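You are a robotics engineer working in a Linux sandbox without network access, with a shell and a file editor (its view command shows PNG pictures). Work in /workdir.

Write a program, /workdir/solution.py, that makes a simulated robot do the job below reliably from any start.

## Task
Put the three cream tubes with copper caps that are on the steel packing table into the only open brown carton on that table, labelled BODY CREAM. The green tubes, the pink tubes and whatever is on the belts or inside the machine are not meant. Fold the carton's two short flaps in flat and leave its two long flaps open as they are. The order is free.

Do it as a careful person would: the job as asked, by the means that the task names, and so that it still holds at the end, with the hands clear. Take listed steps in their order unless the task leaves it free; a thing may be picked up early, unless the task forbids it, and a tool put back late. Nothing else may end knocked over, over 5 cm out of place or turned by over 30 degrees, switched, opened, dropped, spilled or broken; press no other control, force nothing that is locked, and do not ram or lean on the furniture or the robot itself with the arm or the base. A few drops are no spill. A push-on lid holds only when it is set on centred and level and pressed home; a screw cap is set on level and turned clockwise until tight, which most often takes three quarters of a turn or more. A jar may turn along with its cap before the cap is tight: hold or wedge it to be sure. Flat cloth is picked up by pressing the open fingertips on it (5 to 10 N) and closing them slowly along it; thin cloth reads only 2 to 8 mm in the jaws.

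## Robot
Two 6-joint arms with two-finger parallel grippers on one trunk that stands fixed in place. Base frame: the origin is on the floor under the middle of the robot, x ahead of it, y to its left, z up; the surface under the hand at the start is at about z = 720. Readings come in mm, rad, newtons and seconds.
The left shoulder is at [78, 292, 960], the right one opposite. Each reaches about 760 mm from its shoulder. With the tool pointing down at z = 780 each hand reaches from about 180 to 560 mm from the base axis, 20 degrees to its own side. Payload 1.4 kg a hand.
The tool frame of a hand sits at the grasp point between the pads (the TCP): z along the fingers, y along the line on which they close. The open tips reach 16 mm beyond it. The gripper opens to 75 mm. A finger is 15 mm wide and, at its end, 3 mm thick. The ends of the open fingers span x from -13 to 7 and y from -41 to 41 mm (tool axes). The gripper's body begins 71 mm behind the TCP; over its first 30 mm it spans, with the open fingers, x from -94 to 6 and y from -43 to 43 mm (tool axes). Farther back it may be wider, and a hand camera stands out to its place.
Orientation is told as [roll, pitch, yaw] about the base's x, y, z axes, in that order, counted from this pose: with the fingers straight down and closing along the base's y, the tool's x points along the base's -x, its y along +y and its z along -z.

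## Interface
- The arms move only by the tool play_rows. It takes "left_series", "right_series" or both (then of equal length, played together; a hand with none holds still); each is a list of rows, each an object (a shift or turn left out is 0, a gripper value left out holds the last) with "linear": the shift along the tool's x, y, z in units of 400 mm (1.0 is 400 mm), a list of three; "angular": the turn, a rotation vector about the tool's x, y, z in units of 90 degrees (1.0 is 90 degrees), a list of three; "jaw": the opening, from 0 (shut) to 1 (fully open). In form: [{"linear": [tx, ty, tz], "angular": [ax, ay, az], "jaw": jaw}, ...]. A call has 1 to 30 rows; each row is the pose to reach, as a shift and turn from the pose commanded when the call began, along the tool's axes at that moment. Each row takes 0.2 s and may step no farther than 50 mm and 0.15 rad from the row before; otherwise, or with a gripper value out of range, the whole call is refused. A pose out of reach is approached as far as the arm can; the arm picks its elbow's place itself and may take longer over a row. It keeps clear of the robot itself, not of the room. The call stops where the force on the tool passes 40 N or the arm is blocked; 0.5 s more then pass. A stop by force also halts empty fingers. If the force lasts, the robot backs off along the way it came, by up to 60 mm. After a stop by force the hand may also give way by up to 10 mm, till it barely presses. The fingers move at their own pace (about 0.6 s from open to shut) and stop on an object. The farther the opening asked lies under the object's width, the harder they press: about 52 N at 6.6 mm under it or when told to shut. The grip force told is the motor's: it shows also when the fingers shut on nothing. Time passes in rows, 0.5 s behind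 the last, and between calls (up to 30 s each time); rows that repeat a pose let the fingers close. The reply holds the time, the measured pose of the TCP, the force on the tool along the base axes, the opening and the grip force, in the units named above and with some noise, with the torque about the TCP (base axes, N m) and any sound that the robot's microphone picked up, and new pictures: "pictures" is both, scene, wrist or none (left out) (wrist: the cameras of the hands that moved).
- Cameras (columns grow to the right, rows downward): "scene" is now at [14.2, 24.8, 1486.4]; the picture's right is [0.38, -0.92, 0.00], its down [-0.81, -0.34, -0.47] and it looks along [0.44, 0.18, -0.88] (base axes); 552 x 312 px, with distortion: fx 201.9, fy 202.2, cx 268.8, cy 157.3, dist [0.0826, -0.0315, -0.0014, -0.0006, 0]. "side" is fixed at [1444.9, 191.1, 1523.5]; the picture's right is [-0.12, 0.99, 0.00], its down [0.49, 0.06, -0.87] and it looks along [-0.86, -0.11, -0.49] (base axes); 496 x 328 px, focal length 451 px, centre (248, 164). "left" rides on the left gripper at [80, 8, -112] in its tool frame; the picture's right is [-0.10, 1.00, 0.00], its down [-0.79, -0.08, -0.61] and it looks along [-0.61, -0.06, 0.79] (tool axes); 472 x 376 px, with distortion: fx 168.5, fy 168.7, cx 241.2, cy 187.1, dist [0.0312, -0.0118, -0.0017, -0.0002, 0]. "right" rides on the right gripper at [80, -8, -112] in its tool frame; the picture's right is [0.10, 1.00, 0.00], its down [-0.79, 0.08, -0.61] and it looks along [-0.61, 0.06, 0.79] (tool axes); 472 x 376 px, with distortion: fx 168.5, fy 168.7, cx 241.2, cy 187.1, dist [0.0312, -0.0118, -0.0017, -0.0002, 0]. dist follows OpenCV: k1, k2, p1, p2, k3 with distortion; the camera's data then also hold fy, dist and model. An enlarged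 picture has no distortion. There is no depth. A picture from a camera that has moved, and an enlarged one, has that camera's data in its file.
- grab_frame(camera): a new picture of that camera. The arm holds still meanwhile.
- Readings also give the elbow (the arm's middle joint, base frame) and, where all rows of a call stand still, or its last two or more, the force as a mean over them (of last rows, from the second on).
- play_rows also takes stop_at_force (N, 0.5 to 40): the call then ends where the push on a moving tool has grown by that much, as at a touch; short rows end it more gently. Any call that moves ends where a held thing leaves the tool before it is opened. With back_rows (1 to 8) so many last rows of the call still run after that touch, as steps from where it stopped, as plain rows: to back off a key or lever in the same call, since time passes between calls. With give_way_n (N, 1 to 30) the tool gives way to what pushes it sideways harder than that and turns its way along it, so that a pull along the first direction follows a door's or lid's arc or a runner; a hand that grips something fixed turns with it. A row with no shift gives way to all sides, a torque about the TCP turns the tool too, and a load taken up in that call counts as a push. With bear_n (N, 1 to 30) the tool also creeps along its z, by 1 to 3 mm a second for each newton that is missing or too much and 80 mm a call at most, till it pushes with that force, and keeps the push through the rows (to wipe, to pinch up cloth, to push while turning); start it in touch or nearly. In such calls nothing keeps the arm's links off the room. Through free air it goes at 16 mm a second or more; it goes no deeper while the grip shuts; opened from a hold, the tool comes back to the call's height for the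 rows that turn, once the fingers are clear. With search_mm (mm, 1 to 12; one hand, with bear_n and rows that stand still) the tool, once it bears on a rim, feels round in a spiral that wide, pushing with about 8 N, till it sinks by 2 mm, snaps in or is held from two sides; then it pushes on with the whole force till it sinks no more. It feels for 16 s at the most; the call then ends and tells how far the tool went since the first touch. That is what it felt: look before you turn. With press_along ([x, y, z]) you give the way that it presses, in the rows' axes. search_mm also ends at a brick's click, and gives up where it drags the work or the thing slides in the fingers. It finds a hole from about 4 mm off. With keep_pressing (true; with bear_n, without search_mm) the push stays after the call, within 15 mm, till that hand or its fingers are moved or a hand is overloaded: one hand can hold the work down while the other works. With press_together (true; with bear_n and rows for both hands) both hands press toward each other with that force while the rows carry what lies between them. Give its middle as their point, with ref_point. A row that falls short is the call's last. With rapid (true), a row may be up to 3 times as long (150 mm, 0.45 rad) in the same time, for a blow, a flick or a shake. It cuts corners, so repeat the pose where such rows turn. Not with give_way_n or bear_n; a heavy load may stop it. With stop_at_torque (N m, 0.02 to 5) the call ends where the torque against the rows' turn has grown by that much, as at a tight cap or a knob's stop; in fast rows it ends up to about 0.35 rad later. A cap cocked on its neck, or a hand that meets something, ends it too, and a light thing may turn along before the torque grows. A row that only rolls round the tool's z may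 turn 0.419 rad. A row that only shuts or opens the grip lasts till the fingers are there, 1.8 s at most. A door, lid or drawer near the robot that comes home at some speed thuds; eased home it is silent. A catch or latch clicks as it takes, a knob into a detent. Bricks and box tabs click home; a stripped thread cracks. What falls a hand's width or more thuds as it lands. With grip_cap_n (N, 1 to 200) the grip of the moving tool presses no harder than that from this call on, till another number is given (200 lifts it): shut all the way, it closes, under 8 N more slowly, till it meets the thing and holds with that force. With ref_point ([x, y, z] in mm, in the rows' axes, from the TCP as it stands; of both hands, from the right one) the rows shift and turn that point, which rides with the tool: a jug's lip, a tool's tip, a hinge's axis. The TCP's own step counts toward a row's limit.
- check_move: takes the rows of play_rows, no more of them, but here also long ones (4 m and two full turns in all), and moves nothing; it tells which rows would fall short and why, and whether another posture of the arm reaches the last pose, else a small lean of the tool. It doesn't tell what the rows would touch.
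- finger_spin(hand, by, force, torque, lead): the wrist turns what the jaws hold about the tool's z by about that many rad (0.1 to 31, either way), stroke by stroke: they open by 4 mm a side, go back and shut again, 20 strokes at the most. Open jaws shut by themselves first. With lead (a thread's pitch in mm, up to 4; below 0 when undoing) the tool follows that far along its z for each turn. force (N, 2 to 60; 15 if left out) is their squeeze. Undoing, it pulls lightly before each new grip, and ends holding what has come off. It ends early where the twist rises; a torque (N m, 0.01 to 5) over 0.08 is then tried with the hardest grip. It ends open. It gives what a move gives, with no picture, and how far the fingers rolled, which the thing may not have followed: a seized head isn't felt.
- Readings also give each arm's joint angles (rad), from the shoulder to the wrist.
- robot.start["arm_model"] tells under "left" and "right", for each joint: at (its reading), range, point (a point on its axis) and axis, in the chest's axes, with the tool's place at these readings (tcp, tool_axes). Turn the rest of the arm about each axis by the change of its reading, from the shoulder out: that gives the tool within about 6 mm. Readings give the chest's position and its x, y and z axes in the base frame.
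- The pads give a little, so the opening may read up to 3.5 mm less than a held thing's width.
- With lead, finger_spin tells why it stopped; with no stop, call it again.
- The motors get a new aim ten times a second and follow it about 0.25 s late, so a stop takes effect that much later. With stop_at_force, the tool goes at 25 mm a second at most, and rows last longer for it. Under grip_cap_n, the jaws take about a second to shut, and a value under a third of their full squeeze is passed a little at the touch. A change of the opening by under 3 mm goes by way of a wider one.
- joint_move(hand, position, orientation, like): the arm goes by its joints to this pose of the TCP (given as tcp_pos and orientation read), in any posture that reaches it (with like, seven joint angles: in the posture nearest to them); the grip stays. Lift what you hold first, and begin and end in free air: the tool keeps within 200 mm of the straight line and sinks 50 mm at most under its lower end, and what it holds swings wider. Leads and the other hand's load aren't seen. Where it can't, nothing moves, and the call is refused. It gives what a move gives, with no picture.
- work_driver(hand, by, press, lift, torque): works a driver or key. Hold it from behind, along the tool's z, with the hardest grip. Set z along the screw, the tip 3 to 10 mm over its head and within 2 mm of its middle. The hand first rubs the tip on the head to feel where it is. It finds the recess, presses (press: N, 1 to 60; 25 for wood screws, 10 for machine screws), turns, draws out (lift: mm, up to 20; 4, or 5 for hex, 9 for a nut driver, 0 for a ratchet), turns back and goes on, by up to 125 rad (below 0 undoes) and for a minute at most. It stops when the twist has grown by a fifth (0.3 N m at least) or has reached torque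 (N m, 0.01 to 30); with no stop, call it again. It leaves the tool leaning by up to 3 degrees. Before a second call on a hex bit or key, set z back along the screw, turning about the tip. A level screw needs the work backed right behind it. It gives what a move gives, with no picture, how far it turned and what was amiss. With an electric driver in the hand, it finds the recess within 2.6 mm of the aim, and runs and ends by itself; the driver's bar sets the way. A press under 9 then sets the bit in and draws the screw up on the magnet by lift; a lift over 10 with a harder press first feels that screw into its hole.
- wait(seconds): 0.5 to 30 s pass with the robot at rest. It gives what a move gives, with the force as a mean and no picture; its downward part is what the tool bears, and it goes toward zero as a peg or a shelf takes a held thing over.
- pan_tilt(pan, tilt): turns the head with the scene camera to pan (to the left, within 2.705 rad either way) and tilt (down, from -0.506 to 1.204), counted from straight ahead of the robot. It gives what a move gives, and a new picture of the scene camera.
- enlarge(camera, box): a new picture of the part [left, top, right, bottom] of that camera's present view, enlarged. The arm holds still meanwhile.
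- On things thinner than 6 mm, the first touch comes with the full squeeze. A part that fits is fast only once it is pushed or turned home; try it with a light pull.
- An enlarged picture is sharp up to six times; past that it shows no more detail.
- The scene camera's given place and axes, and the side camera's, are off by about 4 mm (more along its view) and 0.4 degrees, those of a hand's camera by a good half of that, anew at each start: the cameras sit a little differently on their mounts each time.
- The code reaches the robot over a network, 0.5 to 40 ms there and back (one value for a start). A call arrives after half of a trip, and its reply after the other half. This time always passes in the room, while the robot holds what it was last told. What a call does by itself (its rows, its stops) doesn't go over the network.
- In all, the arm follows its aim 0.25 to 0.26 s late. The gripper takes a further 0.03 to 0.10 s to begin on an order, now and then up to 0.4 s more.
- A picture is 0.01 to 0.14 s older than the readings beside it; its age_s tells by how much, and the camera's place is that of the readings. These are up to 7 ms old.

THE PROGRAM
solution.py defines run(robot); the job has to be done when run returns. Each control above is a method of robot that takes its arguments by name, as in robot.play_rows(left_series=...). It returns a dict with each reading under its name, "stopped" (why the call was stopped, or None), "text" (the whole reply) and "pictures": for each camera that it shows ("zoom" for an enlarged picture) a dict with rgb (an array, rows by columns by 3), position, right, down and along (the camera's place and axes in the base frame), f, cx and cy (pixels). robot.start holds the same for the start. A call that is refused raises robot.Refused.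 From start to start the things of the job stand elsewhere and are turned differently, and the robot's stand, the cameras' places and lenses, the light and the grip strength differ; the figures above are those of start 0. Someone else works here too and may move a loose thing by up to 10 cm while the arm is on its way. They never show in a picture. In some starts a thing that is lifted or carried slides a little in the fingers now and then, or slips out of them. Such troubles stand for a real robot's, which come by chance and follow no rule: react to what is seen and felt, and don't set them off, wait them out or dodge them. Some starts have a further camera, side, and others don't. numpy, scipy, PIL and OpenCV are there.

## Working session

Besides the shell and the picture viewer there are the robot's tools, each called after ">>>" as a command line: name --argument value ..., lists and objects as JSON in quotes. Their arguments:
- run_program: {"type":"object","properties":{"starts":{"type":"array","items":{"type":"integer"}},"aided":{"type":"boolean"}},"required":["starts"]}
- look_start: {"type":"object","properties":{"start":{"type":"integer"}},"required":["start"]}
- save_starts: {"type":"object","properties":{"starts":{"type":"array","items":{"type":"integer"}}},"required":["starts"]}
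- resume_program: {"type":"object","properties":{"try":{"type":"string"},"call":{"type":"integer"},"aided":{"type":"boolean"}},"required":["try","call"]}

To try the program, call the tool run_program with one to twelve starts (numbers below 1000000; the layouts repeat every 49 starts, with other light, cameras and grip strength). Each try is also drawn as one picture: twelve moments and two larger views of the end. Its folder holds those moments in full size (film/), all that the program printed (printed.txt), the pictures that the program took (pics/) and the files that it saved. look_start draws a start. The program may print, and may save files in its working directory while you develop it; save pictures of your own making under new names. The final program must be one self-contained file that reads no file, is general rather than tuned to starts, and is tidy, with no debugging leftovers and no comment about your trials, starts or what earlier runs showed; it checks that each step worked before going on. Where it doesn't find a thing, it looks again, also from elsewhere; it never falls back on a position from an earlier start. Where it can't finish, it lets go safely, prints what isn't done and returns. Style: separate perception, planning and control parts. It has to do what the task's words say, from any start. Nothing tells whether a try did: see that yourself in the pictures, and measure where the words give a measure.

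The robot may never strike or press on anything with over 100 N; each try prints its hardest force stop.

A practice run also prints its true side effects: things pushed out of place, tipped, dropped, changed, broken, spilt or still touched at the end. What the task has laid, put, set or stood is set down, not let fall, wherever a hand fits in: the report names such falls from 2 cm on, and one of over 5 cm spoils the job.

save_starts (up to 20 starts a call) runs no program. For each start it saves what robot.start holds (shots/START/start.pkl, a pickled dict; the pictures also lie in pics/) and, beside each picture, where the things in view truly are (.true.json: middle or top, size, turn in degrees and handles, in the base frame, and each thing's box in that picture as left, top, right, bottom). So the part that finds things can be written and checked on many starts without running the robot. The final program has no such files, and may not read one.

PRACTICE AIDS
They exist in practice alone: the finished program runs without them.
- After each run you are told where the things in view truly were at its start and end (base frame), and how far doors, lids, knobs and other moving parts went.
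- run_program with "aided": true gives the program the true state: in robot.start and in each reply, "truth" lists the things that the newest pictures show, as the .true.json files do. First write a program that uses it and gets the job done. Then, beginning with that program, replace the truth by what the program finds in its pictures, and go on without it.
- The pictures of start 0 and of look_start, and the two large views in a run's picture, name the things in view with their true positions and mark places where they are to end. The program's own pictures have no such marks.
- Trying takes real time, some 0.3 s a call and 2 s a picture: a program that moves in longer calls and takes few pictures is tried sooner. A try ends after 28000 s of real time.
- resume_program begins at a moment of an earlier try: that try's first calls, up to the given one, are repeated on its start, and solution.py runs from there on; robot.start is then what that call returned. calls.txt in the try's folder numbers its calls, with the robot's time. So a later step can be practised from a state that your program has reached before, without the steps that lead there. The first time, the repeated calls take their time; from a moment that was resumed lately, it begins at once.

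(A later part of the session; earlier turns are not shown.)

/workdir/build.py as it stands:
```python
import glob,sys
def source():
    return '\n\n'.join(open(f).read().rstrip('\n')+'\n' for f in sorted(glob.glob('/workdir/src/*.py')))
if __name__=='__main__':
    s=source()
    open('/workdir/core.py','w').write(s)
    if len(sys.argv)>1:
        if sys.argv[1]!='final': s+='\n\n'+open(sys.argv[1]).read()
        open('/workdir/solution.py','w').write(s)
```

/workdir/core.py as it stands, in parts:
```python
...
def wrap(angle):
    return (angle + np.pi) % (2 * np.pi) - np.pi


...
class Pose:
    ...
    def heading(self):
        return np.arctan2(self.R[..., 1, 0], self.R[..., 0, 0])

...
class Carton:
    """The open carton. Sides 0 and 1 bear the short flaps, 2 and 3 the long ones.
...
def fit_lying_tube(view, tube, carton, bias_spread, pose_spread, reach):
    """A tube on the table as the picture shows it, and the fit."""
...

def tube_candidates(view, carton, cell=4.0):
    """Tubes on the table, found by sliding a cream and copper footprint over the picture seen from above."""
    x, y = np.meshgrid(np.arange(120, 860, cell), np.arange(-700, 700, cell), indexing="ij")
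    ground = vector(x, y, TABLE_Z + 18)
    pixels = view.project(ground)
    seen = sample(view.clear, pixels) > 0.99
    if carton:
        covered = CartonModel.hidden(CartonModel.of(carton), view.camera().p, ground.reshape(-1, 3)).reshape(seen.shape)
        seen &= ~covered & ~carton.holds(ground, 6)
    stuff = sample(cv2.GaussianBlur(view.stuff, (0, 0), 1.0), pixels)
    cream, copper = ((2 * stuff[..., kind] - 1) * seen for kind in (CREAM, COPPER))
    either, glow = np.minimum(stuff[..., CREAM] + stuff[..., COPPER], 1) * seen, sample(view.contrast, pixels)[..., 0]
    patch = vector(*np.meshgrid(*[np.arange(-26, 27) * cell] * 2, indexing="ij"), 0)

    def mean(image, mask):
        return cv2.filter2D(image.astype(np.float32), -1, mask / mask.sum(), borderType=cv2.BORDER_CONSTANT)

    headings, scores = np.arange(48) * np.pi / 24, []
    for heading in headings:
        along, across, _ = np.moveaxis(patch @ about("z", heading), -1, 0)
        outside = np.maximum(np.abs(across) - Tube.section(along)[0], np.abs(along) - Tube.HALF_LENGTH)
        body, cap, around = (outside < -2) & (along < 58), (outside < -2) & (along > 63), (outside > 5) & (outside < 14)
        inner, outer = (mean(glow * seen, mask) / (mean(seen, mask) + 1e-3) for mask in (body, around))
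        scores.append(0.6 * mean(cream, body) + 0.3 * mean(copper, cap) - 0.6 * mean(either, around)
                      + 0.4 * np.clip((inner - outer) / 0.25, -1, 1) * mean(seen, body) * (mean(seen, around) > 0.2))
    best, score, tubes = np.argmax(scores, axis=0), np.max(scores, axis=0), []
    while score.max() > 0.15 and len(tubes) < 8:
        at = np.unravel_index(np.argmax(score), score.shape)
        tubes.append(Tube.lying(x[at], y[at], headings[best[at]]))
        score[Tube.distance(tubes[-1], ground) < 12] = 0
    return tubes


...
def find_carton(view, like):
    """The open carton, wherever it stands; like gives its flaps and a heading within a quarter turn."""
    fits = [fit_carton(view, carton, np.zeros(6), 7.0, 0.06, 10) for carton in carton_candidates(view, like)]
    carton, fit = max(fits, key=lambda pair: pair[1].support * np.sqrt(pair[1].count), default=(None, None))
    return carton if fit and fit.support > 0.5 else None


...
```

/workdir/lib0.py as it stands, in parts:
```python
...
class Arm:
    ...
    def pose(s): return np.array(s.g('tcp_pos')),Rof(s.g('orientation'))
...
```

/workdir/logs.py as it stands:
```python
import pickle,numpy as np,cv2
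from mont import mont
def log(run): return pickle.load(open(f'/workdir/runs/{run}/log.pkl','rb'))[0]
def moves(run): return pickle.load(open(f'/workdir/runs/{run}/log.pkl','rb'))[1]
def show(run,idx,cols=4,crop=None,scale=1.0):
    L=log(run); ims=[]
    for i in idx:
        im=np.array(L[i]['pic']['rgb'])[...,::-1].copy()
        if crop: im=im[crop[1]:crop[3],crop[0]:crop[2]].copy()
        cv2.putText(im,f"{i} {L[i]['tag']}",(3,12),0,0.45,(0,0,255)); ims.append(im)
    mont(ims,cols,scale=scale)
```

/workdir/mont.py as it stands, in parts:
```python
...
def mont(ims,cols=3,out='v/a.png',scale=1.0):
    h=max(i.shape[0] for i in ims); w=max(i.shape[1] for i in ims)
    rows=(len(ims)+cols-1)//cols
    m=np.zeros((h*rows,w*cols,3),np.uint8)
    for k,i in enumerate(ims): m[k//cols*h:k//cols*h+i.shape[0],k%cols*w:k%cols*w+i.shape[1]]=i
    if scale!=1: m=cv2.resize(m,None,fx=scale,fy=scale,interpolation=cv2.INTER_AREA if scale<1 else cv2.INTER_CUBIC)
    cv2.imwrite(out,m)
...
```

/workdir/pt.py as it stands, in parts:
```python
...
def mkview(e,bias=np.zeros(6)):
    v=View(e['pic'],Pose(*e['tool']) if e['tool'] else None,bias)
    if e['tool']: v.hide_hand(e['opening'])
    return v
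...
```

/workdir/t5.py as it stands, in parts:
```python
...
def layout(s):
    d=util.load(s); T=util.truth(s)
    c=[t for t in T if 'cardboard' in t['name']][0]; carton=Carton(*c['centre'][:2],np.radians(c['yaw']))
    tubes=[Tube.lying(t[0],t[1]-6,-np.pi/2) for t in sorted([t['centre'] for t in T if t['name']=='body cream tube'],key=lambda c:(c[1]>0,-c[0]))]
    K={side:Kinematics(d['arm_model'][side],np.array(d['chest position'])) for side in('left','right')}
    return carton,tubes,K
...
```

>>> run_program --starts '[3,8,10,12,15,26,31,36,43,45,47,48]' --aided true

```text
start 3: the program ran to its end; ended at 12 s after 10 calls; force stops 0; side effects: none; picture: runs/014_start3/film.png
truly, at the start (base frame, mm): body cream tube middle [430.0, 354.0, 730.0], turned 0.0 degrees; cardboard carton middle [367.0, 122.0, 777.0], turned -23.0 degrees; body cream tube middle [370.0, -206.0, 730.0], turned 0.0 degrees; body cream tube middle [510.0, -206.0, 730.0], turned 0.0 degrees; left carton flap middle [263.0, 167.0, 859.0], turned to -35.0 degrees (shut 90.0, open 0.0); right carton flap middle [471.0, 77.0, 859.0], turned to -35.0 degrees (shut 90.0, open 0.0); tube cap middle [370.0, -286.0, 740.0], turned 0.0 degrees; tube cap middle [510.0, -285.0, 740.0], turned 0.0 degrees; carton belt button middle [630.0, -495.0, 791.0], slid to -0.0 (shut 0.0, open 4.0); rubber stamp middle [470.0, -580.0, 759.0], turned -85.0 degrees; front carton flap middle [332.0, 41.0, 862.0], turned to -35.0 degrees (shut 90.0, open 0.0); tube cap middle [337.0, 677.0, 740.0], turned 178.0 degrees; lot card middle [335.0, -610.0, 721.0], turned -90.0 degrees; tray belt button middle [630.0, -555.0, 791.0], slid to -0.0 (shut 0.0, open 4.0); back carton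 flap middle [402.0, 203.0, 862.0], turned to -35.0 degrees (shut 90.0, open 0.0); foot balm tube middle [340.0, 756.0, 730.0], turned 178.0 degrees
truly, at the end (base frame, mm): body cream tube middle [430.0, 354.0, 730.0], turned 0.0 degrees; cardboard carton middle [367.0, 122.0, 777.0], turned -23.0 degrees; body cream tube middle [370.0, -206.0, 730.0], turned 0.0 degrees; body cream tube middle [510.0, -206.0, 730.0], turned 0.0 degrees; left carton flap middle [263.0, 167.0, 859.0], turned to -35.0 degrees (shut 90.0, open 0.0); right carton flap middle [471.0, 77.0, 859.0], turned to -35.0 degrees (shut 90.0, open 0.0); lot card middle [335.0, -610.0, 721.0], turned -90.0 degrees; tube cap middle [337.0, 677.0, 740.0], turned 178.0 degrees; foot balm tube middle [340.0, 756.0, 730.0], turned 178.0 degrees; rubber stamp middle [470.0, -580.0, 759.0], turned -85.0 degrees; tube cap middle [370.0, -286.0, 740.0], turned 0.0 degrees; ink pad middle [460.0, -695.0, 728.0], turned -90.0 degrees; back carton flap middle [402.0, 203.0, 862.0], turned to -35.0 degrees (shut 90.0, open 0.0); foot balm tube middle [409.0, 754.0, 730.0], turned -6.0 degrees
truly, parts that move: left carton flap turns from 90 (shut) to 0 (open) degrees: -35 at the start, -35 to -35 on the way, -35 at the end; right carton flap turns from 90 (shut) to 0 (open) degrees: -35 at the start, -35 to -35 on the way, -35 at the end; carton belt button slides from 0 (shut) to 4 (open) mm: -0 at the start, -0 to -0 on the way, -0 at the end; front carton flap turns from 90 (shut) to 0 (open) degrees: -35 at the start, -35 to -35 on the way, -35 at the end; tray belt button slides from 0 (shut) to 4 (open) mm: -0 at the start, -0 to -0 on the way, -0 at the end; back carton flap turns from 90 (shut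) to 0 (open) degrees: -35 at the start, -35 to -35 on the way, -35 at the end; belt speed switch turns from -40 (shut) to 40 (open) degrees: -40 at the start, -40 to -40 on the way, -40 at the end

start 8: the program ran to its end; ended at 13 s after 10 calls; force stops 0; side effects: none; picture: runs/014_start8/film.png
truly, at the start (base frame, mm): body cream tube middle [380.0, 304.0, 730.0], turned 0.0 degrees; cardboard carton middle [428.0, 108.0, 777.0], turned 167.0 degrees; body cream tube middle [320.0, -256.0, 730.0], turned 0.0 degrees; body cream tube middle [460.0, -256.0, 730.0], turned 0.0 degrees; left carton flap middle [538.0, 83.0, 859.0], turned to -35.0 degrees (shut 90.0, open 0.0); right carton flap middle [318.0, 133.0, 859.0], turned to -35.0 degrees (shut 90.0, open 0.0); back carton flap middle [409.0, 21.0, 862.0], turned to -35.0 degrees (shut 90.0, open 0.0); tube cap middle [288.0, 627.0, 740.0], turned 178.0 degrees; foot balm tube middle [290.0, 706.0, 730.0], turned 178.0 degrees; front carton flap middle [447.0, 194.0, 862.0], turned to -35.0 degrees (shut 90.0, open 0.0); tube cap middle [320.0, -336.0, 740.0], turned 0.0 degrees; foot balm tube middle [360.0, 704.0, 730.0], turned -6.0 degrees; tube cap middle [488.0, 629.0, 755.0], turned 90.0 degrees; tube cap middle [380.0, 225.0, 740.0], turned 0.0 degrees; tube cap middle [460.0, -335.0, 740.0], turned 0.0 degrees; tube cap middle [368.0, 783.0, 740.0], turned -6.0 degrees
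truly, at the end (base frame, mm): body cream tube middle [380.0, 304.0, 730.0], turned 0.0 degrees; cardboard carton middle [428.0, 108.0, 777.0], turned 167.0 degrees; body cream tube middle [320.0, -256.0, 730.0], turned 0.0 degrees; body cream tube middle [460.0, -256.0, 730.0], turned 0.0 degrees; left carton flap middle [538.0, 83.0, 859.0], turned to -35.0 degrees (shut 90.0, open 0.0); right carton flap middle [318.0, 133.0, 859.0], turned to -35.0 degrees (shut 90.0, open 0.0); tube cap middle [288.0, 627.0, 740.0], turned 178.0 degrees; lot card middle [285.0, -660.0, 721.0], turned -90.0 degrees; foot balm tube middle [290.0, 706.0, 730.0], turned 178.0 degrees; tube cap middle [320.0, -336.0, 740.0], turned 0.0 degrees; rubber stamp middle [420.0, -630.0, 759.0], turned -85.0 degrees; foot balm tube middle [360.0, 704.0, 730.0], turned -6.0 degrees; tube cap middle [488.0, 629.0, 755.0], turned 90.0 degrees; ink pad middle [410.0, -745.0, 728.0], turned -90.0 degrees; tube cap middle [368.0, 783.0, 740.0], turned -6.0 degrees; tube cap middle [460.0, -335.0, 740.0], turned 0.0 degrees
truly, parts that move: left carton flap turns from 90 (shut) to 0 (open) degrees: -35 at the start, -35 to -35 on the way, -35 at the end; right carton flap turns from 90 (shut) to 0 (open) degrees: -35 at the start, -35 to -35 on the way, -35 at the end; back carton flap turns from 90 (shut) to 0 (open) degrees: -35 at the start, -35 to -35 on the way, -35 at the end; front carton flap turns from 90 (shut) to 0 (open) degrees: -35 at the start, -35 to -35 on the way, -35 at the end

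start 10: the program ran to its end; ended at 13 s after 10 calls; force stops 0; side effects: none; picture: runs/014_start10/film.png
truly, at the start (base frame, mm): body cream tube middle [480.0, 354.0, 730.0], turned 0.0 degrees; cardboard carton middle [406.0, 138.0, 777.0], turned -178.0 degrees; body cream tube middle [420.0, -206.0, 730.0], turned 0.0 degrees; body cream tube middle [560.0, -206.0, 730.0], turned 0.0 degrees; left carton flap middle [519.0, 142.0, 859.0], turned to -35.0 degrees (shut 90.0, open 0.0); right carton flap middle [293.0, 134.0, 859.0], turned to -35.0 degrees (shut 90.0, open 0.0); tube cap middle [420.0, -286.0, 740.0], turned 0.0 degrees; tube cap middle [560.0, -285.0, 740.0], turned 0.0 degrees; rubber stamp middle [520.0, -580.0, 759.0], turned -85.0 degrees; back carton flap middle [409.0, 49.0, 862.0], turned to -35.0 degrees (shut 90.0, open 0.0); lot card middle [385.0, -610.0, 721.0], turned -90.0 degrees; tube cap middle [387.0, 677.0, 740.0], turned 178.0 degrees; front carton flap middle [403.0, 227.0, 862.0], turned to -35.0 degrees (shut 90.0, open 0.0); foot balm tube middle [390.0, 756.0, 730.0], turned 178.0 degrees; tube belt button middle [680.0, -615.0, 791.0], slid to -0.0 (shut 0.0, open 4.0); ink pad middle [510.0, -695.0, 728.0], turned -90.0 degrees
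truly, at the end (base frame, mm): body cream tube middle [480.0, 354.0, 730.0], turned 0.0 degrees; cardboard carton middle [406.0, 138.0, 777.0], turned -178.0 degrees; body cream tube middle [420.0, -206.0, 730.0], turned 0.0 degrees; body cream tube middle [560.0, -206.0, 730.0], turned 0.0 degrees; left carton flap middle [519.0, 142.0, 859.0], turned to -35.0 degrees (shut 90.0, open 0.0); right carton flap middle [293.0, 134.0, 859.0], turned to -35.0 degrees (shut 90.0, open 0.0); lot card middle [385.0, -610.0, 721.0], turned -90.0 degrees; tube cap middle [387.0, 677.0, 740.0], turned 178.0 degrees; front carton flap middle [403.0, 227.0, 862.0], turned to -35.0 degrees (shut 90.0, open 0.0); foot balm tube middle [390.0, 756.0, 730.0], turned 178.0 degrees; tube cap middle [420.0, -286.0, 740.0], turned 0.0 degrees; rubber stamp middle [520.0, -580.0, 759.0], turned -85.0 degrees; ink pad middle [510.0, -695.0, 728.0], turned -90.0 degrees
truly, parts that move: left carton flap turns from 90 (shut) to 0 (open) degrees: -35 at the start, -35 to -35 on the way, -35 at the end; right carton flap turns from 90 (shut) to 0 (open) degrees: -35 at the start, -35 to -35 on the way, -35 at the end; back carton flap turns from 90 (shut) to 0 (open) degrees: -35 at the start, -35 to -35 on the way, -35 at the end; front carton flap turns from 90 (shut) to 0 (open) degrees: -35 at the start, -35 to -35 on the way, -35 at the end; tube belt button slides from 0 (shut) to 4 (open) mm: -0 at the start, -0 to -0 on the way, -0 at the end

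start 12: the program ran to its end; ended at 13 s after 10 calls; force stops 0; side effects: none; picture: runs/014_start12/film.png
truly, at the start (base frame, mm): body cream tube middle [430.0, 354.0, 730.0], turned 0.0 degrees; cardboard carton middle [409.0, 136.0, 777.0], turned -104.0 degrees; body cream tube middle [370.0, -206.0, 730.0], turned 0.0 degrees; body cream tube middle [510.0, -206.0, 730.0], turned 0.0 degrees; left carton flap middle [437.0, 245.0, 859.0], turned to -35.0 degrees (shut 90.0, open 0.0); right carton flap middle [381.0, 27.0, 859.0], turned to -35.0 degrees (shut 90.0, open 0.0); tube cap middle [370.0, -286.0, 740.0], turned 0.0 degrees; tube cap middle [510.0, -285.0, 740.0], turned 0.0 degrees; front carton flap middle [323.0, 158.0, 862.0], turned to -35.0 degrees (shut 90.0, open 0.0); back carton flap middle [495.0, 114.0, 862.0], turned to -35.0 degrees (shut 90.0, open 0.0); tube cap middle [430.0, 275.0, 740.0], turned 0.0 degrees; carton belt button middle [630.0, -495.0, 791.0], slid to -0.0 (shut 0.0, open 4.0); rubber stamp middle [470.0, -580.0, 759.0], turned -85.0 degrees; lot card middle [335.0, -610.0, 721.0], turned -90.0 degrees; tray belt button middle [630.0, -555.0, 791.0], slid to -0.0 (shut 0.0, open 4.0); belt speed switch middle [711.0, -525.0, 800.0], turned to -40.0 degrees (shut -40.0, open 40.0)
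truly, at the end (base frame, mm): body cream tube middle [430.0, 354.0, 730.0], turned 0.0 degrees; cardboard carton middle [409.0, 136.0, 777.0], turned -104.0 degrees; body cream tube middle [370.0, -206.0, 730.0], turned 0.0 degrees; body cream tube middle [510.0, -206.0, 730.0], turned 0.0 degrees; left carton flap middle [437.0, 245.0, 859.0], turned to -35.0 degrees (shut 90.0, open 0.0); right carton flap middle [381.0, 27.0, 859.0], turned to -35.0 degrees (shut 90.0, open 0.0); lot card middle [335.0, -610.0, 721.0], turned -90.0 degrees; tube cap middle [337.0, 677.0, 740.0], turned 178.0 degrees; rubber stamp middle [470.0, -580.0, 759.0], turned -85.0 degrees; tube cap middle [370.0, -286.0, 740.0], turned 0.0 degrees; foot balm tube middle [340.0, 756.0, 730.0], turned 178.0 degrees; front carton flap middle [323.0, 158.0, 862.0], turned to -35.0 degrees (shut 90.0, open 0.0); ink pad middle [460.0, -695.0, 728.0], turned -90.0 degrees; foot balm tube middle [409.0, 754.0, 730.0], turned -6.0 degrees; tube cap middle [430.0, 275.0, 740.0], turned 0.0 degrees
truly, parts that move: left carton flap turns from 90 (shut) to 0 (open) degrees: -35 at the start, -35 to -35 on the way, -35 at the end; right carton flap turns from 90 (shut) to 0 (open) degrees: -35 at the start, -35 to -35 on the way, -35 at the end; front carton flap turns from 90 (shut) to 0 (open) degrees: -35 at the start, -35 to -35 on the way, -35 at the end; back carton flap turns from 90 (shut) to 0 (open) degrees: -35 at the start, -35 to -35 on the way, -35 at the end; carton belt button slides from 0 (shut) to 4 (open) mm: -0 at the start, -0 to -0 on the way, -0 at the end; tray belt button slides from 0 (shut) to 4 (open) mm: -0 at the start, -0 to -0 on the way, -0 at the end; belt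 speed switch turns from -40 (shut) to 40 (open) degrees: -40 at the start, -40 to -40 on the way, -40 at the end; tube belt button slides from 0 (shut) to 4 (open) mm: -0 at the start, -0 to -0 on the way, -0 at the end

start 15: the program ran to its end; ended at 9 s after 8 calls; force stops 0; side effects: none; picture: runs/014_start15/film.png
truly, at the start (base frame, mm): body cream tube middle [430.0, 404.0, 730.0], turned 0.0 degrees; cardboard carton middle [496.0, 160.0, 777.0], turned 29.0 degrees; body cream tube middle [370.0, -156.0, 730.0], turned 0.0 degrees; body cream tube middle [510.0, -156.0, 730.0], turned 0.0 degrees; left carton flap middle [398.0, 105.0, 859.0], turned to -35.0 degrees (shut 90.0, open 0.0); right carton flap middle [594.0, 215.0, 859.0], turned to -35.0 degrees (shut 90.0, open 0.0); tube cap middle [370.0, -236.0, 740.0], turned 0.0 degrees; tube cap middle [510.0, -235.0, 740.0], turned 0.0 degrees; rubber stamp middle [470.0, -530.0, 759.0], turned -85.0 degrees; carton belt button middle [630.0, -445.0, 791.0], slid to -0.0 (shut 0.0, open 4.0); lot card middle [335.0, -560.0, 721.0], turned -90.0 degrees; tube belt button middle [630.0, -565.0, 791.0], slid to -0.0 (shut 0.0, open 4.0); belt speed switch middle [711.0, -475.0, 800.0], turned to -40.0 degrees (shut -40.0, open 40.0); tube cap middle [337.0, 727.0, 740.0], turned 178.0 degrees; ink pad middle [460.0, -645.0, 728.0], turned -90.0 degrees; back carton flap middle [453.0, 237.0, 862.0], turned to -35.0 degrees (shut 90.0, open 0.0)
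truly, at the end (base frame, mm): body cream tube middle [430.0, 404.0, 730.0], turned 0.0 degrees; cardboard carton middle [496.0, 160.0, 777.0], turned 29.0 degrees; body cream tube middle [370.0, -156.0, 730.0], turned 0.0 degrees; body cream tube middle [510.0, -156.0, 730.0], turned 0.0 degrees; left carton flap middle [398.0, 105.0, 859.0], turned to -35.0 degrees (shut 90.0, open 0.0); right carton flap middle [594.0, 215.0, 859.0], turned to -35.0 degrees (shut 90.0, open 0.0); lot card middle [335.0, -560.0, 721.0], turned -90.0 degrees; rubber stamp middle [470.0, -530.0, 759.0], turned -85.0 degrees; tube cap middle [337.0, 727.0, 740.0], turned 178.0 degrees; back carton flap middle [453.0, 237.0, 862.0], turned to -35.0 degrees (shut 90.0, open 0.0); ink pad middle [460.0, -645.0, 728.0], turned -90.0 degrees; tube cap middle [430.0, 325.0, 740.0], turned 0.0 degrees; tube cap middle [370.0, -236.0, 740.0], turned 0.0 degrees; foot balm tube middle [340.0, 806.0, 730.0], turned 178.0 degrees
truly, parts that move: left carton flap turns from 90 (shut) to 0 (open) degrees: -35 at the start, -35 to -35 on the way, -35 at the end; right carton flap turns from 90 (shut) to 0 (open) degrees: -35 at the start, -35 to -35 on the way, -35 at the end; carton belt button slides from 0 (shut) to 4 (open) mm: -0 at the start, -0 to -0 on the way, -0 at the end; tube belt button slides from 0 (shut) to 4 (open) mm: -0 at the start, -0 to -0 on the way, -0 at the end; belt speed switch turns from -40 (shut) to 40 (open) degrees: -40 at the start, -40 to -40 on the way, -40 at the end; back carton flap turns from 90 (shut) to 0 (open) degrees: -35 at the start, -35 to -35 on the way, -35 at the end

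start 26: the program ran to its end; ended at 13 s after 10 calls; force stops 0; side effects: none; picture: runs/014_start26/film.png
truly, at the start (base frame, mm): body cream tube middle [480.0, 304.0, 730.0], turned 0.0 degrees; cardboard carton middle [435.0, 91.0, 777.0], turned -102.0 degrees; body cream tube middle [420.0, -257.0, 730.0], turned 0.0 degrees; body cream tube middle [560.0, -256.0, 730.0], turned 0.0 degrees; left carton flap middle [459.0, 201.0, 859.0], turned to -35.0 degrees (shut 90.0, open 0.0); right carton flap middle [411.0, -19.0, 859.0], turned to -35.0 degrees (shut 90.0, open 0.0); front carton flap middle [348.0, 110.0, 862.0], turned to -35.0 degrees (shut 90.0, open 0.0); back carton flap middle [522.0, 72.0, 862.0], turned to -35.0 degrees (shut 90.0, open 0.0); tube cap middle [388.0, 627.0, 740.0], turned 178.0 degrees; foot balm tube middle [390.0, 706.0, 730.0], turned 178.0 degrees; tube cap middle [420.0, -336.0, 740.0], turned 0.0 degrees; foot balm tube middle [460.0, 704.0, 730.0], turned -6.0 degrees; tube cap middle [480.0, 225.0, 740.0], turned 0.0 degrees
truly, at the end (base frame, mm): body cream tube middle [480.0, 304.0, 730.0], turned 0.0 degrees; cardboard carton middle [435.0, 91.0, 777.0], turned -102.0 degrees; body cream tube middle [420.0, -257.0, 730.0], turned 0.0 degrees; body cream tube middle [560.0, -256.0, 730.0], turned 0.0 degrees; left carton flap middle [459.0, 201.0, 859.0], turned to -35.0 degrees (shut 90.0, open 0.0); right carton flap middle [411.0, -19.0, 859.0], turned to -35.0 degrees (shut 90.0, open 0.0); tube cap middle [388.0, 627.0, 740.0], turned 178.0 degrees; lot card middle [385.0, -660.0, 721.0], turned -90.0 degrees; foot balm tube middle [390.0, 706.0, 730.0], turned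 178.0 degrees; tube cap middle [420.0, -336.0, 740.0], turned 0.0 degrees; rubber stamp middle [520.0, -630.0, 759.0], turned -85.0 degrees; foot balm tube middle [460.0, 704.0, 730.0], turned -6.0 degrees
truly, parts that move: left carton flap turns from 90 (shut) to 0 (open) degrees: -35 at the start, -35 to -35 on the way, -35 at the end; right carton flap turns from 90 (shut) to 0 (open) degrees: -35 at the start, -35 to -35 on the way, -35 at the end; front carton flap turns from 90 (shut) to 0 (open) degrees: -35 at the start, -35 to -35 on the way, -35 at the end; back carton flap turns from 90 (shut) to 0 (open) degrees: -35 at the start, -35 to -35 on the way, -35 at the end

start 31: the program ran to its end; ended at 15 s after 10 calls; force stops 0; side effects: none; picture: runs/014_start31/film.png
truly, at the start (base frame, mm): body cream tube middle [430.0, 304.0, 730.0], turned 0.0 degrees; cardboard carton middle [371.0, 34.0, 777.0], turned 78.0 degrees; body cream tube middle [370.0, -257.0, 730.0], turned 0.0 degrees; body cream tube middle [510.0, -256.0, 730.0], turned 0.0 degrees; left carton flap middle [347.0, -76.0, 859.0], turned to -35.0 degrees (shut 90.0, open 0.0); right carton flap middle [395.0, 144.0, 859.0], turned to -35.0 degrees (shut 90.0, open 0.0); back carton flap middle [284.0, 53.0, 862.0], turned to -35.0 degrees (shut 90.0, open 0.0); front carton flap middle [458.0, 15.0, 862.0], turned to -35.0 degrees (shut 90.0, open 0.0); tube cap middle [430.0, 225.0, 740.0], turned 0.0 degrees; tube cap middle [370.0, -336.0, 740.0], turned 0.0 degrees
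truly, at the end (base frame, mm): body cream tube middle [430.0, 304.0, 730.0], turned 0.0 degrees; cardboard carton middle [371.0, 34.0, 777.0], turned 78.0 degrees; body cream tube middle [370.0, -257.0, 730.0], turned 0.0 degrees; body cream tube middle [510.0, -256.0, 730.0], turned 0.0 degrees; left carton flap middle [347.0, -76.0, 859.0], turned to -35.0 degrees (shut 90.0, open 0.0); right carton flap middle [395.0, 144.0, 859.0], turned to -35.0 degrees (shut 90.0, open 0.0); tube cap middle [338.0, 627.0, 740.0], turned 178.0 degrees; lot card middle [335.0, -660.0, 721.0], turned -90.0 degrees; foot balm tube middle [340.0, 706.0, 730.0], turned 178.0 degrees; tube cap middle [370.0, -336.0, 740.0], turned 0.0 degrees; rubber stamp middle [470.0, -630.0, 759.0], turned -85.0 degrees; foot balm tube middle [410.0, 704.0, 730.0], turned -6.0 degrees; tube cap middle [418.0, 783.0, 740.0], turned -6.0 degrees; tube cap middle [538.0, 629.0, 755.0], turned 90.0 degrees; ink pad middle [460.0, -745.0, 728.0], turned -90.0 degrees; tube cap middle [510.0, -335.0, 740.0], turned 0.0 degrees
truly, parts that move: left carton flap turns from 90 (shut) to 0 (open) degrees: -35 at the start, -35 to -35 on the way, -35 at the end; right carton flap turns from 90 (shut) to 0 (open) degrees: -35 at the start, -35 to -35 on the way, -35 at the end; back carton flap turns from 90 (shut) to 0 (open) degrees: -35 at the start, -35 to -35 on the way, -35 at the end; front carton flap turns from 90 (shut) to 0 (open) degrees: -35 at the start, -35 to -35 on the way, -35 at the end

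start 36: the program ran to its end; ended at 14 s after 10 calls; force stops 0; side effects: none; picture: runs/014_start36/film.png
truly, at the start (base frame, mm): body cream tube middle [380.0, 354.0, 730.0], turned 0.0 degrees; cardboard carton middle [468.0, 34.0, 777.0], turned -40.0 degrees; body cream tube middle [320.0, -206.0, 730.0], turned 0.0 degrees; body cream tube middle [460.0, -206.0, 730.0], turned 0.0 degrees; left carton flap middle [381.0, 106.0, 859.0], turned to -35.0 degrees (shut 90.0, open 0.0); right carton flap middle [555.0, -38.0, 859.0], turned to -35.0 degrees (shut 90.0, open 0.0); front carton flap middle [412.0, -35.0, 862.0], turned to -35.0 degrees (shut 90.0, open 0.0); back carton flap middle [524.0, 102.0, 862.0], turned to -35.0 degrees (shut 90.0, open 0.0); tube cap middle [320.0, -286.0, 740.0], turned 0.0 degrees; tube cap middle [460.0, -285.0, 740.0], turned 0.0 degrees; tube cap middle [380.0, 275.0, 740.0], turned 0.0 degrees
truly, at the end (base frame, mm): body cream tube middle [380.0, 354.0, 730.0], turned 0.0 degrees; cardboard carton middle [468.0, 34.0, 777.0], turned -40.0 degrees; body cream tube middle [320.0, -206.0, 730.0], turned 0.0 degrees; body cream tube middle [460.0, -206.0, 730.0], turned 0.0 degrees; left carton flap middle [381.0, 106.0, 859.0], turned to -35.0 degrees (shut 90.0, open 0.0); right carton flap middle [555.0, -38.0, 859.0], turned to -35.0 degrees (shut 90.0, open 0.0); lot card middle [285.0, -610.0, 721.0], turned -90.0 degrees; tube cap middle [288.0, 677.0, 740.0], turned 178.0 degrees; rubber stamp middle [420.0, -580.0, 759.0], turned -85.0 degrees; tube cap middle [320.0, -286.0, 740.0], turned 0.0 degrees; foot balm tube middle [290.0, 756.0, 730.0], turned 178.0 degrees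; ink pad middle [410.0, -695.0, 728.0], turned -90.0 degrees; foot balm tube middle [360.0, 754.0, 730.0], turned -6.0 degrees; tube cap middle [380.0, 275.0, 740.0], turned 0.0 degrees; tube cap middle [488.0, 679.0, 755.0], turned 90.0 degrees; tube cap middle [460.0, -285.0, 740.0], turned 0.0 degrees
truly, parts that move: left carton flap turns from 90 (shut) to 0 (open) degrees: -35 at the start, -35 to -35 on the way, -35 at the end; right carton flap turns from 90 (shut) to 0 (open) degrees: -35 at the start, -35 to -35 on the way, -35 at the end; front carton flap turns from 90 (shut) to 0 (open) degrees: -35 at the start, -35 to -35 on the way, -35 at the end; back carton flap turns from 90 (shut) to 0 (open) degrees: -35 at the start, -35 to -35 on the way, -35 at the end; carton belt button slides from 0 (shut) to 4 (open) mm: -0 at the start, -0 to -0 on the way, -0 at the end

start 43: the program ran to its end; ended at 13 s after 10 calls; force stops 0; side effects: none; picture: runs/014_start43/film.png
truly, at the start (base frame, mm): body cream tube middle [380.0, 354.0, 730.0], turned 0.0 degrees; cardboard carton middle [429.0, 72.0, 777.0], turned 175.0 degrees; body cream tube middle [320.0, -206.0, 730.0], turned 0.0 degrees; body cream tube middle [460.0, -206.0, 730.0], turned 0.0 degrees; left carton flap middle [541.0, 63.0, 859.0], turned to -35.0 degrees (shut 90.0, open 0.0); right carton flap middle [317.0, 81.0, 859.0], turned to -35.0 degrees (shut 90.0, open 0.0); back carton flap middle [422.0, -17.0, 862.0], turned to -35.0 degrees (shut 90.0, open 0.0); front carton flap middle [436.0, 160.0, 862.0], turned to -35.0 degrees (shut 90.0, open 0.0); tube cap middle [288.0, 677.0, 740.0], turned 178.0 degrees; tube cap middle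 [320.0, -286.0, 740.0], turned 0.0 degrees; tube cap middle [380.0, 275.0, 740.0], turned 0.0 degrees; foot balm tube middle [290.0, 756.0, 730.0], turned 178.0 degrees; tube cap middle [460.0, -285.0, 740.0], turned 0.0 degrees; tube cap middle [488.0, 679.0, 755.0], turned 90.0 degrees; foot balm tube middle [360.0, 754.0, 730.0], turned -6.0 degrees
truly, at the end (base frame, mm): body cream tube middle [380.0, 354.0, 730.0], turned 0.0 degrees; cardboard carton middle [429.0, 72.0, 777.0], turned 175.0 degrees; body cream tube middle [320.0, -206.0, 730.0], turned 0.0 degrees; body cream tube middle [460.0, -206.0, 730.0], turned 0.0 degrees; left carton flap middle [541.0, 63.0, 859.0], turned to -35.0 degrees (shut 90.0, open 0.0); right carton flap middle [317.0, 81.0, 859.0], turned to -35.0 degrees (shut 90.0, open 0.0); lot card middle [285.0, -610.0, 721.0], turned -90.0 degrees; tube cap middle [288.0, 677.0, 740.0], turned 178.0 degrees; rubber stamp middle [420.0, -580.0, 759.0], turned -85.0 degrees; tube cap middle [320.0, -286.0, 740.0], turned 0.0 degrees; foot balm tube middle [290.0, 756.0, 730.0], turned 178.0 degrees; ink pad middle [410.0, -695.0, 728.0], turned -90.0 degrees; tube cap middle [380.0, 275.0, 740.0], turned 0.0 degrees; foot balm tube middle [360.0, 754.0, 730.0], turned -6.0 degrees; tube cap middle [488.0, 679.0, 755.0], turned 90.0 degrees; carton belt button middle [580.0, -495.0, 791.0], slid to -0.0 (shut 0.0, open 4.0)
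truly, parts that move: left carton flap turns from 90 (shut) to 0 (open) degrees: -35 at the start, -35 to -35 on the way, -35 at the end; right carton flap turns from 90 (shut) to 0 (open) degrees: -35 at the start, -35 to -35 on the way, -35 at the end; back carton flap turns from 90 (shut) to 0 (open) degrees: -35 at the start, -35 to -35 on the way, -35 at the end; front carton flap turns from 90 (shut) to 0 (open) degrees: -35 at the start, -35 to -35 on the way, -35 at the end; carton belt button slides from 0 (shut) to 4 (open) mm: -0 at the start, -0 to -0 on the way, -0 at the end

start 45: the program ran to its end; ended at 13 s after 10 calls; force stops 0; side effects: none; picture: runs/014_start45/film.png
truly, at the start (base frame, mm): body cream tube middle [480.0, 404.0, 730.0], turned 0.0 degrees; cardboard carton middle [475.0, 86.0, 777.0], turned -179.0 degrees; body cream tube middle [420.0, -156.0, 730.0], turned 0.0 degrees; body cream tube middle [560.0, -156.0, 730.0], turned 0.0 degrees; left carton flap middle [588.0, 89.0, 859.0], turned to -35.0 degrees (shut 90.0, open 0.0); right carton flap middle [362.0, 83.0, 859.0], turned to -35.0 degrees (shut 90.0, open 0.0); tube cap middle [420.0, -236.0, 740.0], turned 0.0 degrees; tube cap middle [560.0, -235.0, 740.0], turned 0.0 degrees; rubber stamp middle [520.0, -530.0, 759.0], turned -85.0 degrees; back carton flap middle [477.0, -3.0, 862.0], turned to -35.0 degrees (shut 90.0, open 0.0); lot card middle [385.0, -560.0, 721.0], turned -90.0 degrees; carton belt button middle [680.0, -445.0, 791.0], slid to -0.0 (shut 0.0, open 4.0); ink pad middle [510.0, -645.0, 728.0], turned -90.0 degrees; tube belt button middle [680.0, -565.0, 791.0], slid to -0.0 (shut 0.0, open 4.0);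 tube cap middle [480.0, 325.0, 740.0], turned 0.0 degrees; tube cap middle [387.0, 727.0, 740.0], turned 178.0 degrees
truly, at the end (base frame, mm): body cream tube middle [480.0, 404.0, 730.0], turned 0.0 degrees; cardboard carton middle [475.0, 86.0, 777.0], turned -179.0 degrees; body cream tube middle [420.0, -156.0, 730.0], turned 0.0 degrees; body cream tube middle [560.0, -156.0, 730.0], turned 0.0 degrees; left carton flap middle [588.0, 89.0, 859.0], turned to -35.0 degrees (shut 90.0, open 0.0); right carton flap middle [362.0, 83.0, 859.0], turned to -35.0 degrees (shut 90.0, open 0.0); lot card middle [385.0, -560.0, 721.0], turned -90.0 degrees; tube cap middle [387.0, 727.0, 740.0], turned 178.0 degrees; rubber stamp middle [520.0, -530.0, 759.0], turned -85.0 degrees; ink pad middle [510.0, -645.0, 728.0], turned -90.0 degrees; tube cap middle [480.0, 325.0, 740.0], turned 0.0 degrees; foot balm tube middle [390.0, 806.0, 730.0], turned 178.0 degrees
truly, parts that move: left carton flap turns from 90 (shut) to 0 (open) degrees: -35 at the start, -35 to -35 on the way, -35 at the end; right carton flap turns from 90 (shut) to 0 (open) degrees: -35 at the start, -35 to -35 on the way, -35 at the end; back carton flap turns from 90 (shut) to 0 (open) degrees: -35 at the start, -35 to -35 on the way, -35 at the end; carton belt button slides from 0 (shut) to 4 (open) mm: -0 at the start, -0 to -0 on the way, -0 at the end; tube belt button slides from 0 (shut) to 4 (open) mm: -0 at the start, -0 to -0 on the way, -0 at the end; belt speed switch turns from -40 (shut) to 40 (open) degrees: -40 at the start, -40 to -40 on the way, -40 at the end

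start 47: the program ran to its end; ended at 15 s after 10 calls; force stops 0; side effects: none; picture: runs/014_start47/film.png
truly, at the start (base frame, mm): body cream tube middle [480.0, 304.0, 730.0], turned 0.0 degrees; cardboard carton middle [461.0, -15.0, 777.0], turned 64.0 degrees; body cream tube middle [420.0, -257.0, 730.0], turned 0.0 degrees; body cream tube middle [560.0, -256.0, 730.0], turned 0.0 degrees; left carton flap middle [412.0, -116.0, 859.0], turned to -35.0 degrees (shut 90.0, open 0.0); right carton flap middle [510.0, 86.0, 859.0], turned to -35.0 degrees (shut 90.0, open 0.0); back carton flap middle [381.0, 24.0, 862.0], turned to -35.0 degrees (shut 90.0, open 0.0); front carton flap middle [541.0, -54.0, 862.0], turned to -35.0 degrees (shut 90.0, open 0.0); tube cap middle [420.0, -336.0, 740.0], turned 0.0 degrees; tube cap middle [480.0, 225.0, 740.0], turned 0.0 degrees; tube cap middle [560.0, -335.0, 740.0], turned 0.0 degrees
truly, at the end (base frame, mm): body cream tube middle [480.0, 304.0, 730.0], turned 0.0 degrees; cardboard carton middle [461.0, -15.0, 777.0], turned 64.0 degrees; body cream tube middle [420.0, -257.0, 730.0], turned 0.0 degrees; body cream tube middle [560.0, -256.0, 730.0], turned 0.0 degrees; left carton flap middle [412.0, -116.0, 859.0], turned to -35.0 degrees (shut 90.0, open 0.0); right carton flap middle [510.0, 86.0, 859.0], turned to -35.0 degrees (shut 90.0, open 0.0); tube cap middle [388.0, 627.0, 740.0], turned 178.0 degrees; lot card middle [385.0, -660.0, 721.0], turned -90.0 degrees; foot balm tube middle [390.0, 706.0, 730.0], turned 178.0 degrees; tube cap middle [420.0, -336.0, 740.0], turned 0.0 degrees; foot balm tube middle [460.0, 704.0, 730.0], turned -6.0 degrees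; rubber stamp middle [520.0, -630.0, 759.0], turned -85.0 degrees
truly, parts that move: left carton flap turns from 90 (shut) to 0 (open) degrees: -35 at the start, -35 to -35 on the way, -35 at the end; right carton flap turns from 90 (shut) to 0 (open) degrees: -35 at the start, -35 to -35 on the way, -35 at the end; back carton flap turns from 90 (shut) to 0 (open) degrees: -35 at the start, -35 to -35 on the way, -35 at the end; front carton flap turns from 90 (shut) to 0 (open) degrees: -35 at the start, -35 to -35 on the way, -35 at the end

start 48: the program ran to its end; ended at 13 s after 10 calls; force stops 0; side effects: none; picture: runs/014_start48/film.png
truly, at the start (base frame, mm): body cream tube middle [580.0, 304.0, 730.0], turned 0.0 degrees; cardboard carton middle [532.0, 39.0, 777.0], turned 8.0 degrees; body cream tube middle [520.0, -257.0, 730.0], turned 0.0 degrees; body cream tube middle [660.0, -256.0, 730.0], turned 0.0 degrees; left carton flap middle [420.0, 23.0, 859.0], turned to -35.0 degrees (shut 90.0, open 0.0); right carton flap middle [644.0, 55.0, 859.0], turned to -35.0 degrees (shut 90.0, open 0.0); front carton flap middle [545.0, -49.0, 862.0], turned to -35.0 degrees (shut 90.0, open 0.0); back carton flap middle [519.0, 127.0, 862.0], turned to -35.0 degrees (shut 90.0, open 0.0); tube cap middle [488.0, 627.0, 740.0], turned 178.0 degrees; foot balm tube middle [490.0, 706.0, 730.0], turned 178.0 degrees
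truly, at the end (base frame, mm): body cream tube middle [580.0, 304.0, 730.0], turned 0.0 degrees; cardboard carton middle [532.0, 39.0, 777.0], turned 8.0 degrees; body cream tube middle [520.0, -257.0, 730.0], turned 0.0 degrees; body cream tube middle [660.0, -256.0, 730.0], turned 0.0 degrees; left carton flap middle [420.0, 23.0, 859.0], turned to -35.0 degrees (shut 90.0, open 0.0); right carton flap middle [644.0, 55.0, 859.0], turned to -35.0 degrees (shut 90.0, open 0.0); tube cap middle [488.0, 627.0, 740.0], turned 178.0 degrees; lot card middle [485.0, -660.0, 721.0], turned -90.0 degrees; foot balm tube middle [490.0, 706.0, 730.0], turned 178.0 degrees
truly, parts that move: left carton flap turns from 90 (shut) to 0 (open) degrees: -35 at the start, -35 to -35 on the way, -35 at the end; right carton flap turns from 90 (shut) to 0 (open) degrees: -35 at the start, -35 to -35 on the way, -35 at the end; front carton flap turns from 90 (shut) to 0 (open) degrees: -35 at the start, -35 to -35 on the way, -35 at the end; back carton flap turns from 90 (shut) to 0 (open) degrees: -35 at the start, -35 to -35 on the way, -35 at the end
```

```bash
cd /workdir && sed -i 's/def tube_candidates(view, carton, cell=4.0)/def tube_candidates(view, carton, cell=5.0)/; s/np.arange(-26, 27) \* cell/np.arange(-21, 22) * cell/; s/headings, scores = np.arange(48) \* np.pi \/ 24, \[\]/headings, scores = np.arange(36) * np.pi \/ 18, []/' src/20_perception.py && python3 build.py && sed -i 's/^        tubes.append(Tube.lying(x\[at\], y\[at\], headings\[best\[at\]\]))/&; tubes[-1].score=score[at]/' core.py && cat > d7.py <<'E'
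from pt import *
import sys,glob
from t5 import layout
for run in sys.argv[1:]:
    run=run.split('/')[-1]; c=None; s=int(run.split('start')[1])%49; ct,tt,_=layout(s); out=[]; bad=[]
    for i,e in enumerate(log(run)):
        if 'dist' in e['pic']: continue
        v=mkview(e); t0=time.process_time()
        c=c or find_carton(v,Carton(0.,0.,0.))
        C=tube_candidates(v,c)
        for t0 in C:
            t,f=fit_lying_tube(v,t0,c,np.zeros(6),7.0,10)
            d=min(np.linalg.norm(t.p-k.p) for k in tt); ok=d<22 and abs(wrap(t.heading()+np.pi/2))<0.1
            if ok: out.append(f"{i}:{t0.score:.2f}/{f.support:.2f}/{f.count}")
            elif f.support>0.45 or t0.score>0.45: bad.append(f"{i}:({t.p[0]:.0f},{t.p[1]:.0f}) {t0.score:.2f}/{f.support:.2f}/{f.count}")
    print(run,c and (c.pose.p[:2]-ct.pose.p[:2]).round(),c and round(np.degrees(wrap(2*(c.heading-ct.heading))/2),1),' '.join(out),'\n     BAD',bad)
E
(python3 d7.py runs/014_start{3,8,10,12,15,26} > v/o1 & python3 d7.py runs/014_start{31,36,43,45,47,48} > v/o2; wait; cat v/o1 v/o2)
```

```text
014_start3 [4. 0.] -0.4 1:0.82/0.89/67 1:0.79/0.93/42 1:0.78/0.88/67 3:0.84/0.88/67 3:0.79/0.89/67 5:0.83/0.95/44 
     BAD ['3:(640,90) 0.64/0.42/34', '3:(843,29) 0.55/0.21/49', '5:(380,-210) 0.26/0.76/18']
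014_start8 [-4.  2.] 0.4 1:0.92/0.93/65 1:0.87/0.92/69 1:0.85/0.90/67 3:0.89/0.91/68 3:0.83/0.89/66 5:0.95/0.93/69 
     BAD ['1:(800,91) 0.65/0.33/61', '1:(803,-87) 0.57/0.46/61', '3:(806,80) 0.60/0.05/42', '3:(806,-82) 0.56/0.41/63', '3:(290,120) 0.48/0.20/27', '3:(754,49) 0.36/0.56/48', '5:(802,87) 0.46/0.24/62', '5:(740,-50) 0.33/0.48/53']
014_start10 [2. 3.] 0.2 1:0.81/0.90/66 1:0.80/0.88/67 1:0.76/0.97/43 3:0.85/0.89/67 3:0.83/0.89/67 5:0.86/0.95/46 
     BAD ['5:(433,-209) 0.23/0.82/17', '5:(399,-201) 0.21/0.45/19']
014_start12 [-2.  4.] 0.2 1:0.84/0.90/67 1:0.84/0.90/67 1:0.81/0.94/43 3:0.87/0.90/67 3:0.86/0.90/67 5:0.84/0.96/46 
     BAD ['1:(847,31) 0.53/0.21/64', '3:(859,35) 0.57/0.62/48', '3:(292,126) 0.46/0.26/24', '3:(804,40) 0.28/0.48/49', '5:(846,27) 0.51/0.16/66', '5:(289,120) 0.46/0.35/78', '5:(378,-205) 0.31/0.83/20']
014_start15 [ 1. -1.] 0.2 1:0.90/0.92/76 1:0.83/0.89/67 1:0.80/0.87/67 3:0.88/0.89/69 3:0.86/0.89/68 5:0.94/0.92/75 5:0.64/0.97/33 5:0.50/0.96/27 
     BAD ['1:(852,85) 0.49/0.17/65', '5:(851,84) 0.47/0.19/67']
014_start26 [5. 7.] -0.7 1:0.79/0.89/69 1:0.76/0.89/66 1:0.74/0.98/40 3:0.83/0.89/66 3:0.78/0.90/66 5:0.78/0.97/42 
     BAD ['3:(698,54) 0.56/0.48/28', '3:(346,121) 0.33/0.67/35', '5:(868,-36) 0.25/0.49/46']
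014_start31 [-8.  3.] 0.1 1:0.89/0.91/64 1:0.79/0.89/69 1:0.70/0.81/66 3:0.67/0.80/68 3:0.61/0.71/66 5:0.93/0.92/67 
     BAD ['1:(837,-80) 0.59/0.32/60', '1:(832,-45) 0.53/0.21/66', '1:(840,105) 0.51/0.22/60', '1:(799,40) 0.38/0.56/76', '3:(800,44) 0.68/0.73/48', '3:(838,-75) 0.60/0.32/63', '3:(830,-45) 0.56/0.23/68', '3:(625,66) 0.56/0.37/45', '3:(845,80) 0.48/0.07/34', '3:(279,76) 0.39/0.61/22', '5:(793,-40) 0.70/0.55/51', '5:(841,-71) 0.62/0.11/42', '5:(824,-32) 0.48/0.20/48', '5:(800,35) 0.43/0.56/77']
014_start36 [9. 1.] 0.9 1:0.94/0.91/76 1:0.85/0.90/67 1:0.84/0.88/67 3:0.87/0.89/68 3:0.85/0.89/66 5:0.99/0.93/76 
     BAD ['1:(826,14) 0.50/0.23/58', '1:(770,-27) 0.47/0.65/35', '1:(782,16) 0.47/0.30/52', '3:(817,35) 0.58/0.79/49', '3:(769,-24) 0.41/0.56/36', '5:(830,114) 0.55/0.17/65', '5:(772,-28) 0.46/0.60/34', '5:(780,12) 0.45/0.26/53']
014_start43 [ 0. -1.] 0.2 1:0.98/0.93/76 1:0.82/0.89/67 1:0.79/0.91/67 3:0.88/0.91/66 3:0.82/0.89/68 5:1.03/0.93/76 
     BAD ['1:(811,144) 0.65/0.34/60', '1:(808,-36) 0.65/0.43/60', '1:(805,105) 0.57/0.06/62', '1:(803,-4) 0.47/0.17/61', '3:(803,-34) 0.60/0.27/63', '3:(812,34) 0.60/0.56/49', '3:(299,115) 0.57/0.13/32', '3:(825,15) 0.47/0.19/58', '3:(755,49) 0.38/0.50/48', '5:(823,139) 0.67/0.45/62', '5:(809,-39) 0.60/0.42/63', '5:(805,105) 0.53/0.06/62']
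014_start45 [5. 1.] 0.5 1:0.93/0.89/76 1:0.83/0.88/68 1:0.81/0.89/67 3:0.88/0.89/68 3:0.88/0.89/68 5:0.98/0.89/75 5:0.61/0.98/31 5:0.43/0.95/24 
     BAD ['1:(560,-93) 0.58/0.54/56', '3:(559,-90) 0.55/0.46/59', '5:(556,-56) 0.40/0.45/44']
014_start47 [-2. -2.] -0.2 1:0.91/0.91/76 1:0.84/0.91/69 3:0.85/0.90/67 5:0.95/0.91/76 
     BAD ['1:(554,-248) 0.78/0.69/58', '1:(421,-195) 0.48/0.28/53', '3:(552,-240) 0.76/0.59/59', '3:(866,28) 0.53/0.73/49', '3:(338,-9) 0.46/0.36/79', '5:(861,-41) 0.42/0.61/46']
014_start48 [-2.  5.] 0.5 1:0.86/0.87/76 1:0.56/0.73/66 3:0.50/0.69/66 3:0.49/0.61/66 5:0.90/0.87/76 
     BAD ['1:(654,-256) 0.47/0.51/66', '3:(779,-23) 0.31/0.56/32', '3:(728,15) 0.20/0.58/8']
```

```bash
cd /workdir && cat > d6.py <<'E'
from pt import *
import sys,util
ims=[]
for run,i in (('014_start31',3),('014_start47',1),('014_start48',1),('014_start48',3),('014_start36',3),('014_start45',1)):
    e=log(run)[i]; v=mkview(e)
    ims.extend([np.array(e['pic']['rgb'])[...,::-1].copy(),(v.stuff*255).astype(np.uint8)[...,::-1].copy()])
mont(ims,4,scale=0.85)
E
python3 d6.py
```

```text
(no output)
```

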